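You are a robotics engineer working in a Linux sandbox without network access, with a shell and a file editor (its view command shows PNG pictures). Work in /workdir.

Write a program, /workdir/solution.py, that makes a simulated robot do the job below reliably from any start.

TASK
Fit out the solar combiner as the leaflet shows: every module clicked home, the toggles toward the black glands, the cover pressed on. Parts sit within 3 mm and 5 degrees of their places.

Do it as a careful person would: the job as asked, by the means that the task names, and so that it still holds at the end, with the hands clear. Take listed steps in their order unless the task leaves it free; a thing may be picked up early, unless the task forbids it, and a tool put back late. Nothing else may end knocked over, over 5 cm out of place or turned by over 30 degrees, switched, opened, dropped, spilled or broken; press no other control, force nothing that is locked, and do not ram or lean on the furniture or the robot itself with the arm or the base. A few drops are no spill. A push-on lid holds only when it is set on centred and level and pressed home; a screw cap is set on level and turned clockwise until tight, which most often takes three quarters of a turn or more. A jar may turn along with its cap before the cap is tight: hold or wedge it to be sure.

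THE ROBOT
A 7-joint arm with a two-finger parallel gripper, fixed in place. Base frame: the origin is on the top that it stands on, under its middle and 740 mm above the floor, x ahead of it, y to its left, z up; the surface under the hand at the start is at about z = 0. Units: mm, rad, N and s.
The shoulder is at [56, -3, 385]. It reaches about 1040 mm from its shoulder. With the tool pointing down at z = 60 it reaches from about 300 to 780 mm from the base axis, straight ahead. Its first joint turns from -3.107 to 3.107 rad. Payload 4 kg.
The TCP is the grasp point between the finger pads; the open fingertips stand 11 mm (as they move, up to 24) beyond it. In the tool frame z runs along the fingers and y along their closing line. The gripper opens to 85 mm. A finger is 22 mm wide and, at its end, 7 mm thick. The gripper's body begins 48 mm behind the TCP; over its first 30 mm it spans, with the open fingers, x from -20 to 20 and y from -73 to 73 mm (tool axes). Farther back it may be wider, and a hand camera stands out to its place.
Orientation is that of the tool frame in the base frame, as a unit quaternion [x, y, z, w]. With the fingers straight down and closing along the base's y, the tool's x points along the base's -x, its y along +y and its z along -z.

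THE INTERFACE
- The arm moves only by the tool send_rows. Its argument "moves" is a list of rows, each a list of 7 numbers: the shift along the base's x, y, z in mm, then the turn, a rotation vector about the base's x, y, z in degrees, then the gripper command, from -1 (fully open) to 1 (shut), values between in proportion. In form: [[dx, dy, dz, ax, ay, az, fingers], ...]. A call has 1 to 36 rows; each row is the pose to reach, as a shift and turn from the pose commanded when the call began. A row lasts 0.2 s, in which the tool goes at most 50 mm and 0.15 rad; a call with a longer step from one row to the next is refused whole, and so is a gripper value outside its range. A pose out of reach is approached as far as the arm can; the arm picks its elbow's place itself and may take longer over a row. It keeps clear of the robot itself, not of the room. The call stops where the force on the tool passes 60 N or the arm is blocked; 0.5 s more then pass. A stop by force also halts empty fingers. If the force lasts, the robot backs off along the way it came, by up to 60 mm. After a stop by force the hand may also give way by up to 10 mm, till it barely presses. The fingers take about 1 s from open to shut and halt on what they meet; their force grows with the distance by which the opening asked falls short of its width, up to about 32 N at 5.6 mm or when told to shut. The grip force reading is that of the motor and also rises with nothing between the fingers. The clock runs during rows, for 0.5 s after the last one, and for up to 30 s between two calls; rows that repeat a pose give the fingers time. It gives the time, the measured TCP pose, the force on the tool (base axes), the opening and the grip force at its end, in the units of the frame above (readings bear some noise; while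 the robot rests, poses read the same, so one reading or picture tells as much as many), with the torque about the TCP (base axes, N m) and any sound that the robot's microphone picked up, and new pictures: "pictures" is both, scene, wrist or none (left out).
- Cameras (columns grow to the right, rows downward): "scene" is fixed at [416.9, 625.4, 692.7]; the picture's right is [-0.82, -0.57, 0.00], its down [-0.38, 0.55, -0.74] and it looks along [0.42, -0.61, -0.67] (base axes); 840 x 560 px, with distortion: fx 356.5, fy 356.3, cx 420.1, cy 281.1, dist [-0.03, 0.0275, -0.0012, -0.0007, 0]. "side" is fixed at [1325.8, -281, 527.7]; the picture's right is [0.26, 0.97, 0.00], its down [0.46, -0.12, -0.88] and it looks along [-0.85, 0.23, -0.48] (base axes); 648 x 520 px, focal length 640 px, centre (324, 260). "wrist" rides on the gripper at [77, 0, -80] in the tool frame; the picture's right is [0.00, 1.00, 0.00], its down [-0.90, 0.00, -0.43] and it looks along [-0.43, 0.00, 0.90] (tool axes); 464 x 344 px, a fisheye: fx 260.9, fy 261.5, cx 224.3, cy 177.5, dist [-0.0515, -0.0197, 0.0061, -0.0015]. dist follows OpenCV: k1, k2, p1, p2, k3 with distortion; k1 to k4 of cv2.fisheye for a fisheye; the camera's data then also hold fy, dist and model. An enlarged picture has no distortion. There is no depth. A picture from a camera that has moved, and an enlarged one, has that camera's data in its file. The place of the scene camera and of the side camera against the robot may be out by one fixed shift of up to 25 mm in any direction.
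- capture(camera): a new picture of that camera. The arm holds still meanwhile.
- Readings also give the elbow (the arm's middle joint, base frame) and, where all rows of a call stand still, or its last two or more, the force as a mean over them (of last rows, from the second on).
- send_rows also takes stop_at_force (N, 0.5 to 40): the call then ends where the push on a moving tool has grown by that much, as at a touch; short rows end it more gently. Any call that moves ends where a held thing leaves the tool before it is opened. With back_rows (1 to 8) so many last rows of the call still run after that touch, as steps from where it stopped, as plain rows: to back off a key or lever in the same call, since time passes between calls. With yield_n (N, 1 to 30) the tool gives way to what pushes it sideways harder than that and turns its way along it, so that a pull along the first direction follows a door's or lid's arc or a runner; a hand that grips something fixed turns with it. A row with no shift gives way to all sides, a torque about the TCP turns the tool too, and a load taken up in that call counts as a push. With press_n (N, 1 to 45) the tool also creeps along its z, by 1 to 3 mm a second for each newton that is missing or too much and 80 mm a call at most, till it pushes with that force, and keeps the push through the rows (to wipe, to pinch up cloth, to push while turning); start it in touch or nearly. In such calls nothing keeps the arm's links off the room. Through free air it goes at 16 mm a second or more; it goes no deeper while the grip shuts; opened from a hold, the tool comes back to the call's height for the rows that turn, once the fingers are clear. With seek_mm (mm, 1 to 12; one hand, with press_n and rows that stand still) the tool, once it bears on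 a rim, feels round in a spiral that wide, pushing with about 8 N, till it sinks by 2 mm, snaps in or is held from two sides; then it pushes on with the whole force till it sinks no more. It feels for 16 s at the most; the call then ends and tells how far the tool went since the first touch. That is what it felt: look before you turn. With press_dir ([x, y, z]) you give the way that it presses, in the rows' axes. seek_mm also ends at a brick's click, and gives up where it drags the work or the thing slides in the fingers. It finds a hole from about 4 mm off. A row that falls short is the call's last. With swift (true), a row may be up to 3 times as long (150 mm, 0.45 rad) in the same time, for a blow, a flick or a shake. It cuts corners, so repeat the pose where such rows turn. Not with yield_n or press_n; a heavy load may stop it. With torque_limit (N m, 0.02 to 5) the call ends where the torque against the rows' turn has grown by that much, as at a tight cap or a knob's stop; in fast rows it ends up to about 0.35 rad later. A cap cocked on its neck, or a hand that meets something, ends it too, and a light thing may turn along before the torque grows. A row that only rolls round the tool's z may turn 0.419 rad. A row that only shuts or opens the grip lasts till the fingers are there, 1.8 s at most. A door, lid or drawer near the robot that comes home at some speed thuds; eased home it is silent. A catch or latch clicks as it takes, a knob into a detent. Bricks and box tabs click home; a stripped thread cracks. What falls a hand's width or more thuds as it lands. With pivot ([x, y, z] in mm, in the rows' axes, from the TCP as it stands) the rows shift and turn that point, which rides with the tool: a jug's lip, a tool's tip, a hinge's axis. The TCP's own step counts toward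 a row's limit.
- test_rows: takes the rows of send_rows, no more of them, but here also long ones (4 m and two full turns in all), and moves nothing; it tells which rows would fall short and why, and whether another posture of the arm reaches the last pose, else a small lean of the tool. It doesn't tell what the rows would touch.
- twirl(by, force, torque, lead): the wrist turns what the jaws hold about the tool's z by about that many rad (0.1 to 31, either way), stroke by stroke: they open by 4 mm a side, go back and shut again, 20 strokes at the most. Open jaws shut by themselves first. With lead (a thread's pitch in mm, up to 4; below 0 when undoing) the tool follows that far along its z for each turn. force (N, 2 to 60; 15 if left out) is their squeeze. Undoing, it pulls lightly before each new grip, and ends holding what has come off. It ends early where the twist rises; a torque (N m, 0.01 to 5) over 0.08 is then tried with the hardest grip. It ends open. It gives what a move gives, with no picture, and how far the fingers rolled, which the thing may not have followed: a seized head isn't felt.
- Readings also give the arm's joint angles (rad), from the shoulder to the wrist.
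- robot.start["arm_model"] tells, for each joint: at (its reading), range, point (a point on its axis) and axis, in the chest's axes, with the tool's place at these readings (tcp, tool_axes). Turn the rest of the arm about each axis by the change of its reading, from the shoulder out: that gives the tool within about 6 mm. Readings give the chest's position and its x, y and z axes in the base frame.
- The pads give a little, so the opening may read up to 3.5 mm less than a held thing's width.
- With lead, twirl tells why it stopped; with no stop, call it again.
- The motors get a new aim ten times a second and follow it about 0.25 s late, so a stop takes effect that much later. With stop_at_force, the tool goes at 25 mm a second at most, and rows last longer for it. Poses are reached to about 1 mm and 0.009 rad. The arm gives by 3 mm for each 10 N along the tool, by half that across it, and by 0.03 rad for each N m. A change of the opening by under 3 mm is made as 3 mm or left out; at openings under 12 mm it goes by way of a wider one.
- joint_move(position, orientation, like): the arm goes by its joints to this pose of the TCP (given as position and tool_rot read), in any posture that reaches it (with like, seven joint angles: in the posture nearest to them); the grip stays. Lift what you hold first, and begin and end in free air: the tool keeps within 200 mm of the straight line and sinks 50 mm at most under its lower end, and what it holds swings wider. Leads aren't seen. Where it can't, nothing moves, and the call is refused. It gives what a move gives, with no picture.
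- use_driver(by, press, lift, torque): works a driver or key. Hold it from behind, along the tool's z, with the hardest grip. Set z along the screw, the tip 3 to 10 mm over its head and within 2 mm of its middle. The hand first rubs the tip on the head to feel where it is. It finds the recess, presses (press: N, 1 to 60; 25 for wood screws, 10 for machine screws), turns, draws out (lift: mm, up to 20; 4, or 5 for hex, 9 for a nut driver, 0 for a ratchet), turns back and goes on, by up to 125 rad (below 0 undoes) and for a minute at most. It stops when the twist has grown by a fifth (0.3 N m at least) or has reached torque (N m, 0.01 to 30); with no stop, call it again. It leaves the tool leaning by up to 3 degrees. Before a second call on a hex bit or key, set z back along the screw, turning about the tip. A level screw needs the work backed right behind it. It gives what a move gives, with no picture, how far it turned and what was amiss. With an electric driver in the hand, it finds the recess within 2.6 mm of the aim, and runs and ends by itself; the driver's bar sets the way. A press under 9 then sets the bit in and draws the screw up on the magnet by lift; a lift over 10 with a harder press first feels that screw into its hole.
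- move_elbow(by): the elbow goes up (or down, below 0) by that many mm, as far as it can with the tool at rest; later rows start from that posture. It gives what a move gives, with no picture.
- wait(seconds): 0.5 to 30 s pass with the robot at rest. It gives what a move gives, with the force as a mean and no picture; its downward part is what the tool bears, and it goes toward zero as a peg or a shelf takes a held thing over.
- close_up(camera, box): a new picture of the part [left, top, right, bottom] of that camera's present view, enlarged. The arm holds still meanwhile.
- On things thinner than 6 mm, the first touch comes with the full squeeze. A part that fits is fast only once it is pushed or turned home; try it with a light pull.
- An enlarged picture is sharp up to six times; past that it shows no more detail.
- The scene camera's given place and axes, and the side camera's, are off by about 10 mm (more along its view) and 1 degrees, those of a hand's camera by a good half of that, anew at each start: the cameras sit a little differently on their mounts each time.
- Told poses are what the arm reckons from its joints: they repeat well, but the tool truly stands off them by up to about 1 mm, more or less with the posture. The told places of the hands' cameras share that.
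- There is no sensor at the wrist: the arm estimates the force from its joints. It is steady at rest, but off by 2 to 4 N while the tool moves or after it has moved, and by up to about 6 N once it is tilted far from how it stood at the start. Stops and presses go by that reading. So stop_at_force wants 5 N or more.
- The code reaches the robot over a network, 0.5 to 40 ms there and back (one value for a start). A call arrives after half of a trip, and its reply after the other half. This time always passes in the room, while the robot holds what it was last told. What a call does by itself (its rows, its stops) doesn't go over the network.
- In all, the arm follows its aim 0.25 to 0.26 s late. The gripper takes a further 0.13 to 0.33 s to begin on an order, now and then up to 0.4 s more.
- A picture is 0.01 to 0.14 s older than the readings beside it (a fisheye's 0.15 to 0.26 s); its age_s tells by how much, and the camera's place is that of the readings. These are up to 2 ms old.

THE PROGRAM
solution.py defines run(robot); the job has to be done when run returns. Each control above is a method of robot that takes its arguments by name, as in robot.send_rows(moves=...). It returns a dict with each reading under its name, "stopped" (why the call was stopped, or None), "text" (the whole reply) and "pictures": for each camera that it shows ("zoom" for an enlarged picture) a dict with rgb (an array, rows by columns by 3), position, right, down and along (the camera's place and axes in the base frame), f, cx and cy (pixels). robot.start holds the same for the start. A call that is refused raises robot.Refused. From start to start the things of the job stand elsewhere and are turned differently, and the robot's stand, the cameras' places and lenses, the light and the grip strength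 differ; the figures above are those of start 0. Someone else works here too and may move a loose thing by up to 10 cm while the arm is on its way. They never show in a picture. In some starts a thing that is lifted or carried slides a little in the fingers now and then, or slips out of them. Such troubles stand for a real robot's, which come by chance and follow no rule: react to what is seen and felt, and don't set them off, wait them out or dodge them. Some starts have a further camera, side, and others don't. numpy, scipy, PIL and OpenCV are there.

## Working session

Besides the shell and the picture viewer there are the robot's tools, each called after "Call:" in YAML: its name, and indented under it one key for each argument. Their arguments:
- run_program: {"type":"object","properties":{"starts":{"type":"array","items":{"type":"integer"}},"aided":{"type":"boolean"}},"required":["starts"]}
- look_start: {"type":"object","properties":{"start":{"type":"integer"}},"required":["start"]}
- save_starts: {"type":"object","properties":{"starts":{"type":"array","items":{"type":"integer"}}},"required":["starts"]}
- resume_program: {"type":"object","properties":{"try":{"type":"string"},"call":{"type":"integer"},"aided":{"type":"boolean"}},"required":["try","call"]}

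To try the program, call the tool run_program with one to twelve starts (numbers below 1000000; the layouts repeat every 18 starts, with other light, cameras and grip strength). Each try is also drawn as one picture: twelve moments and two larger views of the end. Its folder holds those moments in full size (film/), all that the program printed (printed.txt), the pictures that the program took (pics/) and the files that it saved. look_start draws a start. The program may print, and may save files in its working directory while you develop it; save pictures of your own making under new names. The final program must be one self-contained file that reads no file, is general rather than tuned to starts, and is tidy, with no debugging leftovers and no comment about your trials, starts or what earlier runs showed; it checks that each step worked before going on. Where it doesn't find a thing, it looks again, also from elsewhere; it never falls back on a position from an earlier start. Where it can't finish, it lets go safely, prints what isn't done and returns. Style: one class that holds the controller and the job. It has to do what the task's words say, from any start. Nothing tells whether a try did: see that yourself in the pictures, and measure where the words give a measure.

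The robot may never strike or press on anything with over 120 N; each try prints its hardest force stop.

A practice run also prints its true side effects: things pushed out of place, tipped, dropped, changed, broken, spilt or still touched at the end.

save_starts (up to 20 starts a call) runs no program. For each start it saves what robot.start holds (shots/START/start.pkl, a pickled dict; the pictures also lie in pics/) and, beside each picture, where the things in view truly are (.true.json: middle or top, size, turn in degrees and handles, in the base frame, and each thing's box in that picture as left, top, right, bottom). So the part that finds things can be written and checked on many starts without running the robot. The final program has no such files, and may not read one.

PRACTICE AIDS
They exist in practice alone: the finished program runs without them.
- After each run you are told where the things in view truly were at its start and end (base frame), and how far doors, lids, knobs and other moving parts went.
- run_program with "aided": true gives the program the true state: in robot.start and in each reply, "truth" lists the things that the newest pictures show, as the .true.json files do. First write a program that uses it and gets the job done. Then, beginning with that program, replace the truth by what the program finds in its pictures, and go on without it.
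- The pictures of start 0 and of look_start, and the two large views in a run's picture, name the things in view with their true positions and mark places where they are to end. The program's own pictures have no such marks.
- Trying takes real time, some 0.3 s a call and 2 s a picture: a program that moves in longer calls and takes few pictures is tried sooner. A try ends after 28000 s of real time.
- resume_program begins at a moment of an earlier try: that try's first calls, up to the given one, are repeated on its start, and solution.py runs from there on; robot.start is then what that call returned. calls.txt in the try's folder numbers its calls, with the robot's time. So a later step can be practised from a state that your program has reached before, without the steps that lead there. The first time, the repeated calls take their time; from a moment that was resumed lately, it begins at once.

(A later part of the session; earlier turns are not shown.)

View /workdir/v/a.png

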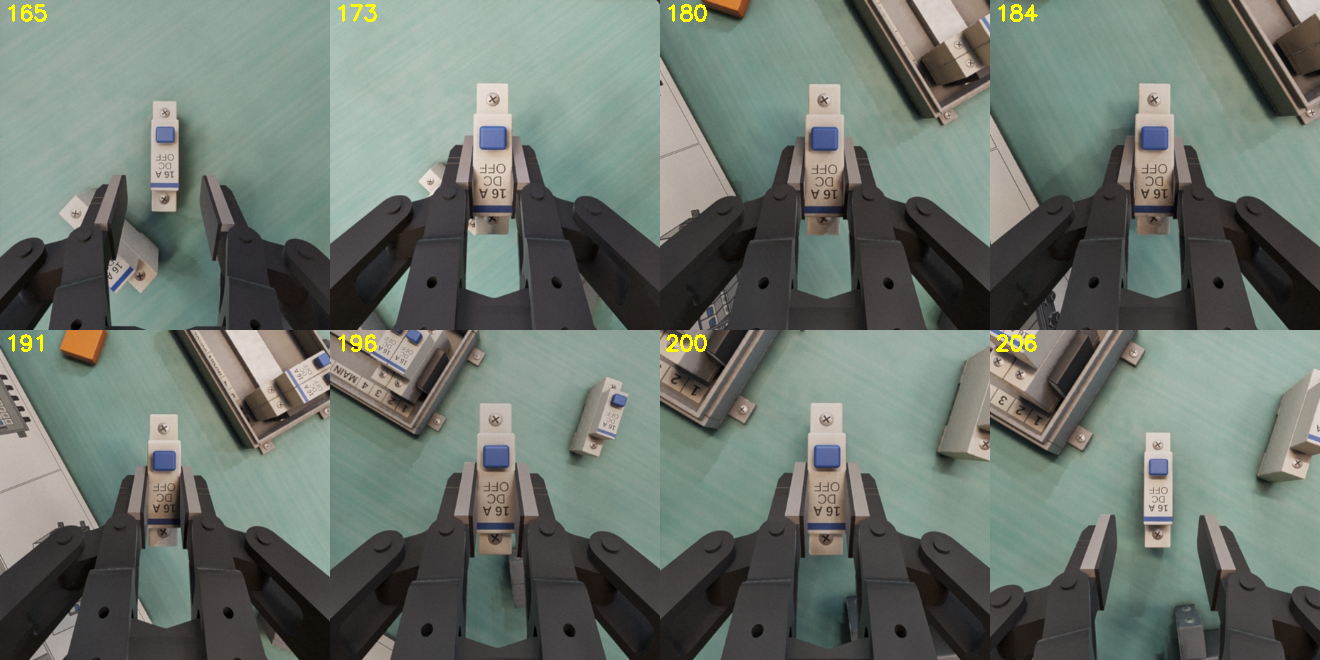

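Call:
run_program:
  starts: [812,813,814,815,816,817]

```text
start 812: the program ran to its end; ended at 1247 s after 795 calls; force stops 0; side effects: none; picture: runs/074_start812/film.png
truly, at the start (base frame, mm): string breaker middle [578.0, 314.0, 36.0], turned -134.0 degrees; string breaker middle [658.0, 317.0, 36.0], turned -129.0 degrees; string breaker middle [708.0, 381.0, 36.0], turned -162.0 degrees; string breaker middle [573.0, 416.0, 36.0], turned -127.0 degrees; main isolator middle [555.0, 131.0, 18.0], turned 100.0 degrees; surge base middle [564.0, 517.0, 18.0], turned -130.0 degrees; surge cartridge middle [400.0, 477.0, 9.0], turned 106.0 degrees; surge cartridge middle [303.0, 268.0, 9.0], turned 161.0 degrees; end stop middle [394.0, 361.0, 5.0], turned -48.0 degrees; clear cover middle [321.0, -30.0, 39.0], turned -150.0 degrees
truly, at the end (base frame, mm): string breaker middle [471.0, 252.0, 43.0], turned -135.0 degrees; string breaker middle [496.0, 277.0, 43.0], turned -135.0 degrees; string breaker middle [458.0, 239.0, 43.0], turned -135.0 degrees; string breaker middle [484.0, 265.0, 43.0], turned -135.0 degrees; main isolator middle [439.0, 220.0, 43.0], turned -135.0 degrees; surge base middle [414.0, 195.0, 30.0], turned -135.0 degrees; surge cartridge middle [407.0, 188.0, 51.0], turned -136.0 degrees; surge cartridge middle [420.0, 201.0, 51.0], turned -135.0 degrees; end stop middle [397.0, 178.0, 24.0], turned -135.0 degrees; clear cover middle [449.0, 230.0, 65.0], turned -135.0 degrees; leaflet middle [628.0, -93.0, 133.0], turned -143.0 degrees
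Trouble: the arm did not get there (the held thing left the tool; the commanded pose is now the measured one).
Trouble: the hand did not get through (stopped in row 2: the held thing left the tool; the commanded pose is now the measured one).
All parts have clicked home and the cover is on.

start 813: the program ran to its end; ended at 1219 s after 778 calls; force stops 0; side effects: none; picture: runs/074_start813/film.png
truly, at the start (base frame, mm): string breaker middle [369.0, 50.0, 36.0], turned 49.0 degrees; string breaker middle [464.0, -43.0, 36.0], turned 27.0 degrees; string breaker middle [390.0, -99.0, 36.0], turned 31.0 degrees; string breaker middle [371.0, -150.0, 36.0], turned 54.0 degrees; main isolator middle [589.0, -23.0, 18.0], turned 149.0 degrees; surge base middle [260.0, 100.0, 18.0], turned 122.0 degrees; surge cartridge middle [325.0, 186.0, 9.0], turned -21.0 degrees; surge cartridge middle [774.0, 130.0, 9.0], turned -173.0 degrees; end stop middle [676.0, 264.0, 5.0], turned 147.0 degrees; clear cover middle [619.0, 386.0, 39.0], turned 56.0 degrees; leaflet middle [286.0, 381.0, 133.0], turned 46.0 degrees
truly, at the end (base frame, mm): string breaker middle [423.0, 76.0, 43.0], turned 45.0 degrees; string breaker middle [461.0, 115.0, 43.0], turned 45.0 degrees; string breaker middle [436.0, 89.0, 43.0], turned 45.0 degrees; string breaker middle [448.0, 102.0, 43.0], turned 45.0 degrees; main isolator middle [480.0, 134.0, 43.0], turned 45.0 degrees; surge base middle [506.0, 159.0, 30.0], turned -135.0 degrees; surge cartridge middle [499.0, 153.0, 51.0], turned 45.0 degrees; surge cartridge middle [512.0, 165.0, 50.0], turned 45.0 degrees; end stop middle [522.0, 175.0, 24.0], turned -135.0 degrees; clear cover middle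 [470.0, 124.0, 65.0], turned 45.0 degrees; leaflet middle [286.0, 381.0, 133.0], turned 46.0 degrees
Trouble: the hand did not get through (stopped in row 2: the held thing left the tool; the commanded pose is now the measured one).
Trouble: the hand did not get through (stopped in row 3: the held thing left the tool; the commanded pose is now the measured one).
All parts have clicked home and the cover is on.

start 814: the program ran to its end; ended at 1281 s after 802 calls; force stops 0; side effects: none; picture: runs/074_start814/film.png
truly, at the start (base frame, mm): string breaker middle [671.0, -144.0, 36.0], turned 130.0 degrees; string breaker middle [627.0, -257.0, 36.0], turned 124.0 degrees; string breaker middle [734.0, -149.0, 36.0], turned 132.0 degrees; string breaker middle [738.0, -383.0, 36.0], turned 165.0 degrees; main isolator middle [547.0, -365.0, 18.0], turned 63.0 degrees; surge base middle [830.0, -234.0, 18.0], turned 12.0 degrees; surge cartridge middle [530.0, -19.0, 9.0], turned -103.0 degrees; surge cartridge middle [425.0, -264.0, 9.0], turned 162.0 degrees; end stop middle [440.0, 71.0, 5.0], turned 163.0 degrees; clear cover middle [285.0, -66.0, 39.0], turned 100.0 degrees; leaflet middle [243.0, -407.0, 133.0], turned 140.0 degrees
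truly, at the end (base frame, mm): string breaker middle [547.0, -201.0, 43.0], turned 135.0 degrees; string breaker middle [535.0, -188.0, 43.0], turned 135.0 degrees; string breaker middle [560.0, -213.0, 43.0], turned 135.0 degrees; string breaker middle [522.0, -175.0, 43.0], turned 135.0 degrees; main isolator middle [503.0, -156.0, 43.0], turned 135.0 degrees; surge base middle [477.0, -131.0, 30.0], turned 135.0 degrees; surge cartridge middle [484.0, -137.0, 50.0], turned 135.0 degrees; surge cartridge middle [471.0, -125.0, 51.0], turned 135.0 degrees; end stop middle [461.0, -114.0, 24.0], turned 135.0 degrees; clear cover middle [513.0, -166.0, 65.0], turned 135.0 degrees; leaflet middle [243.0, -407.0, 133.0], turned 140.0 degrees
Trouble: the end stop is not where it was.
Trouble: the arm did not get there (the held thing left the tool; the commanded pose is now the measured one).
All parts have clicked home and the cover is on.

start 815: the program ran to its end; ended at 1443 s after 926 calls; force stops 0; side effects: none; picture: runs/074_start815/film.png
truly, at the start (base frame, mm): string breaker middle [640.0, -126.0, 36.0], turned 145.0 degrees; string breaker middle [638.0, -325.0, 36.0], turned 132.0 degrees; string breaker middle [695.0, -345.0, 36.0], turned 151.0 degrees; string breaker middle [713.0, -403.0, 36.0], turned 137.0 degrees; main isolator middle [527.0, -452.0, 18.0], turned -73.0 degrees; surge base middle [770.0, -506.0, 18.0], turned -96.0 degrees; surge cartridge middle [311.0, 80.0, 9.0], turned 11.0 degrees; surge cartridge middle [384.0, 3.0, 9.0], turned 40.0 degrees; end stop middle [554.0, 14.0, 5.0], turned -100.0 degrees; clear cover middle [257.0, -127.0, 39.0], turned 110.0 degrees; leaflet middle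 [297.0, -537.0, 133.0], turned 142.0 degrees
truly, at the end (base frame, mm): string breaker middle [525.0, -249.0, 43.0], turned 135.0 degrees; string breaker middle [499.0, -223.0, 43.0], turned 135.0 degrees; string breaker middle [512.0, -236.0, 43.0], turned 135.0 degrees; string breaker middle [487.0, -211.0, 43.0], turned 135.0 degrees; main isolator middle [467.0, -192.0, 43.0], turned 135.0 degrees; surge base middle [442.0, -166.0, 30.0], turned 135.0 degrees; surge cartridge middle [436.0, -160.0, 51.0], turned 135.0 degrees; surge cartridge middle [448.0, -172.0, 51.0], turned -45.0 degrees; end stop middle [426.0, -150.0, 24.0], turned 135.0 degrees; clear cover middle [477.0, -201.0, 65.0], turned 135.0 degrees; leaflet middle [297.0, -537.0, 133.0], turned 142.0 degrees
Trouble: the hand did not get through (stopped in row 1: the held thing left the tool; the commanded pose is now the measured one).
Trouble: the arm did not get there (the held thing left the tool; the commanded pose is now the measured one).
Trouble: the surge base is not where it was.
Trouble: the cartridge is not where it was.
Trouble: the arm did not get there (the held thing left the tool; the commanded pose is now the measured one).
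Trouble: the cover has moved in the fingers.
All parts have clicked home and the cover is on.

start 816: the program ran to its end; ended at 1156 s after 743 calls; force stops 0; side effects: none; picture: runs/074_start816/film.png
truly, at the start (base frame, mm): string breaker middle [321.0, 310.0, 36.0], turned 110.0 degrees; string breaker middle [196.0, 301.0, 36.0], turned 107.0 degrees; string breaker middle [263.0, 246.0, 36.0], turned 75.0 degrees; string breaker middle [246.0, 185.0, 36.0], turned 93.0 degrees; main isolator middle [-1.0, 471.0, 18.0], turned -71.0 degrees; surge base middle [103.0, 353.0, 18.0], turned -160.0 degrees; surge cartridge middle [362.0, 587.0, 9.0], turned -41.0 degrees; surge cartridge middle [363.0, 435.0, 9.0], turned 167.0 degrees; end stop middle [244.0, 780.0, 5.0], turned -15.0 degrees; clear cover middle [80.0, 744.0, 39.0], turned 56.0 degrees; leaflet middle [-198.0, 471.0, 133.0], turned 90.0 degrees
truly, at the end (base frame, mm): string breaker middle [195.0, 403.0, 43.0], turned 90.0 degrees; string breaker middle [195.0, 439.0, 43.0], turned 90.0 degrees; string breaker middle [195.0, 421.0, 43.0], turned 90.0 degrees; string breaker middle [195.0, 457.0, 43.0], turned 90.0 degrees; main isolator middle [195.0, 484.0, 43.0], turned 90.0 degrees; surge base middle [195.0, 520.0, 30.0], turned 90.0 degrees; surge cartridge middle [195.0, 511.0, 51.0], turned -90.0 degrees; surge cartridge middle [195.0, 528.0, 51.0], turned -90.0 degrees; end stop middle [195.0, 543.0, 24.0], turned -90.0 degrees; clear cover middle [195.0, 470.0, 65.0], turned 90.0 degrees; leaflet middle [-198.0, 471.0, 133.0], turned 90.0 degrees
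All parts have clicked home and the cover is on.

start 817: the program ran to its end; ended at 1388 s after 868 calls; force stops 0; side effects: none; picture: runs/074_start817/film.png
truly, at the start (base frame, mm): string breaker middle [720.0, -26.0, 36.0], turned 145.0 degrees; string breaker middle [740.0, -103.0, 36.0], turned 162.0 degrees; string breaker middle [860.0, -171.0, 36.0], turned 98.0 degrees; string breaker middle [908.0, -251.0, 36.0], turned 103.0 degrees; main isolator middle [720.0, -300.0, 18.0], turned 33.0 degrees; surge base middle [655.0, -415.0, 18.0], turned -86.0 degrees; surge cartridge middle [434.0, 148.0, 9.0], turned -24.0 degrees; surge cartridge middle [520.0, 214.0, 9.0], turned 31.0 degrees; end stop middle [642.0, 122.0, 5.0], turned 137.0 degrees; clear cover middle [347.0, 63.0, 39.0], turned 132.0 degrees
truly, at the end (base frame, mm): string breaker middle [631.0, -143.0, 43.0], turned 135.0 degrees; string breaker middle [618.0, -130.0, 43.0], turned 135.0 degrees; string breaker middle [605.0, -117.0, 43.0], turned 135.0 degrees; string breaker middle [593.0, -105.0, 43.0], turned 135.0 degrees; main isolator middle [573.0, -85.0, 43.0], turned 135.0 degrees; surge base middle [548.0, -60.0, 30.0], turned 135.0 degrees; surge cartridge middle [541.0, -53.0, 51.0], turned 135.0 degrees; surge cartridge middle [554.0, -66.0, 51.0], turned 135.0 degrees; end stop middle [532.0, -44.0, 24.0], turned -45.0 degrees; clear cover middle [583.0, -95.0, 65.0], turned 135.0 degrees; leaflet middle [316.0, -271.0, 133.0], turned 150.0 degrees
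Trouble: the breaker has moved in the fingers.
Trouble: the hand did not get through (stopped in row 2: the held thing left the tool; the commanded pose is now the measured one).
Trouble: the hand did not get through (stopped in row 2: the held thing left the tool; the commanded pose is now the measured one).
Trouble: the arm did not get there (the held thing left the tool; the commanded pose is now the measured one).
Trouble: the hand did not get through (stopped in row 1: the held thing left the tool; the commanded pose is now the measured one).
All parts have clicked home and the cover is on.
```

```bash
cd /workdir; cmp solution.py main.py && cmp solution.py runs/074_start817/solution.py && cmp solution.py runs/073_start800/solution.py && echo "final file = tested file"; for k in 'left the tool' 'slipped out' 'moved in the fingers' 'did not get down' 'not where it was' 'did not click' 'force on the tool' 'did not close' 'All parts'; do echo "$k: $(cat runs/07[34]_start8*/printed.txt | grep -c "$k") in $(grep -l "$k" runs/07[34]_start8*/printed.txt | wc -l) tries"; done; grep -nE 'open\(|pickle|truth|imwrite|imread|TODO|start [0-9]' solution.py; grep -n '^class \|^def run' solution.py; python3 -m pyflakes solution.py 2>&1 | head
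```

```text
final file = tested file
left the tool: 27 in 12 tries
slipped out: 0 in 0 tries
moved in the fingers: 8 in 6 tries
did not get down: 1 in 1 tries
not where it was: 7 in 6 tries
did not click: 0 in 0 tries
force on the tool: 0 in 0 tries
did not close: 0 in 0 tries
All parts: 18 in 18 tries
134:class Part:
1178:class Trouble(Exception):
1186:class Fitter:
1913:def run(robot):
python3.13: No module named pyflakes
```

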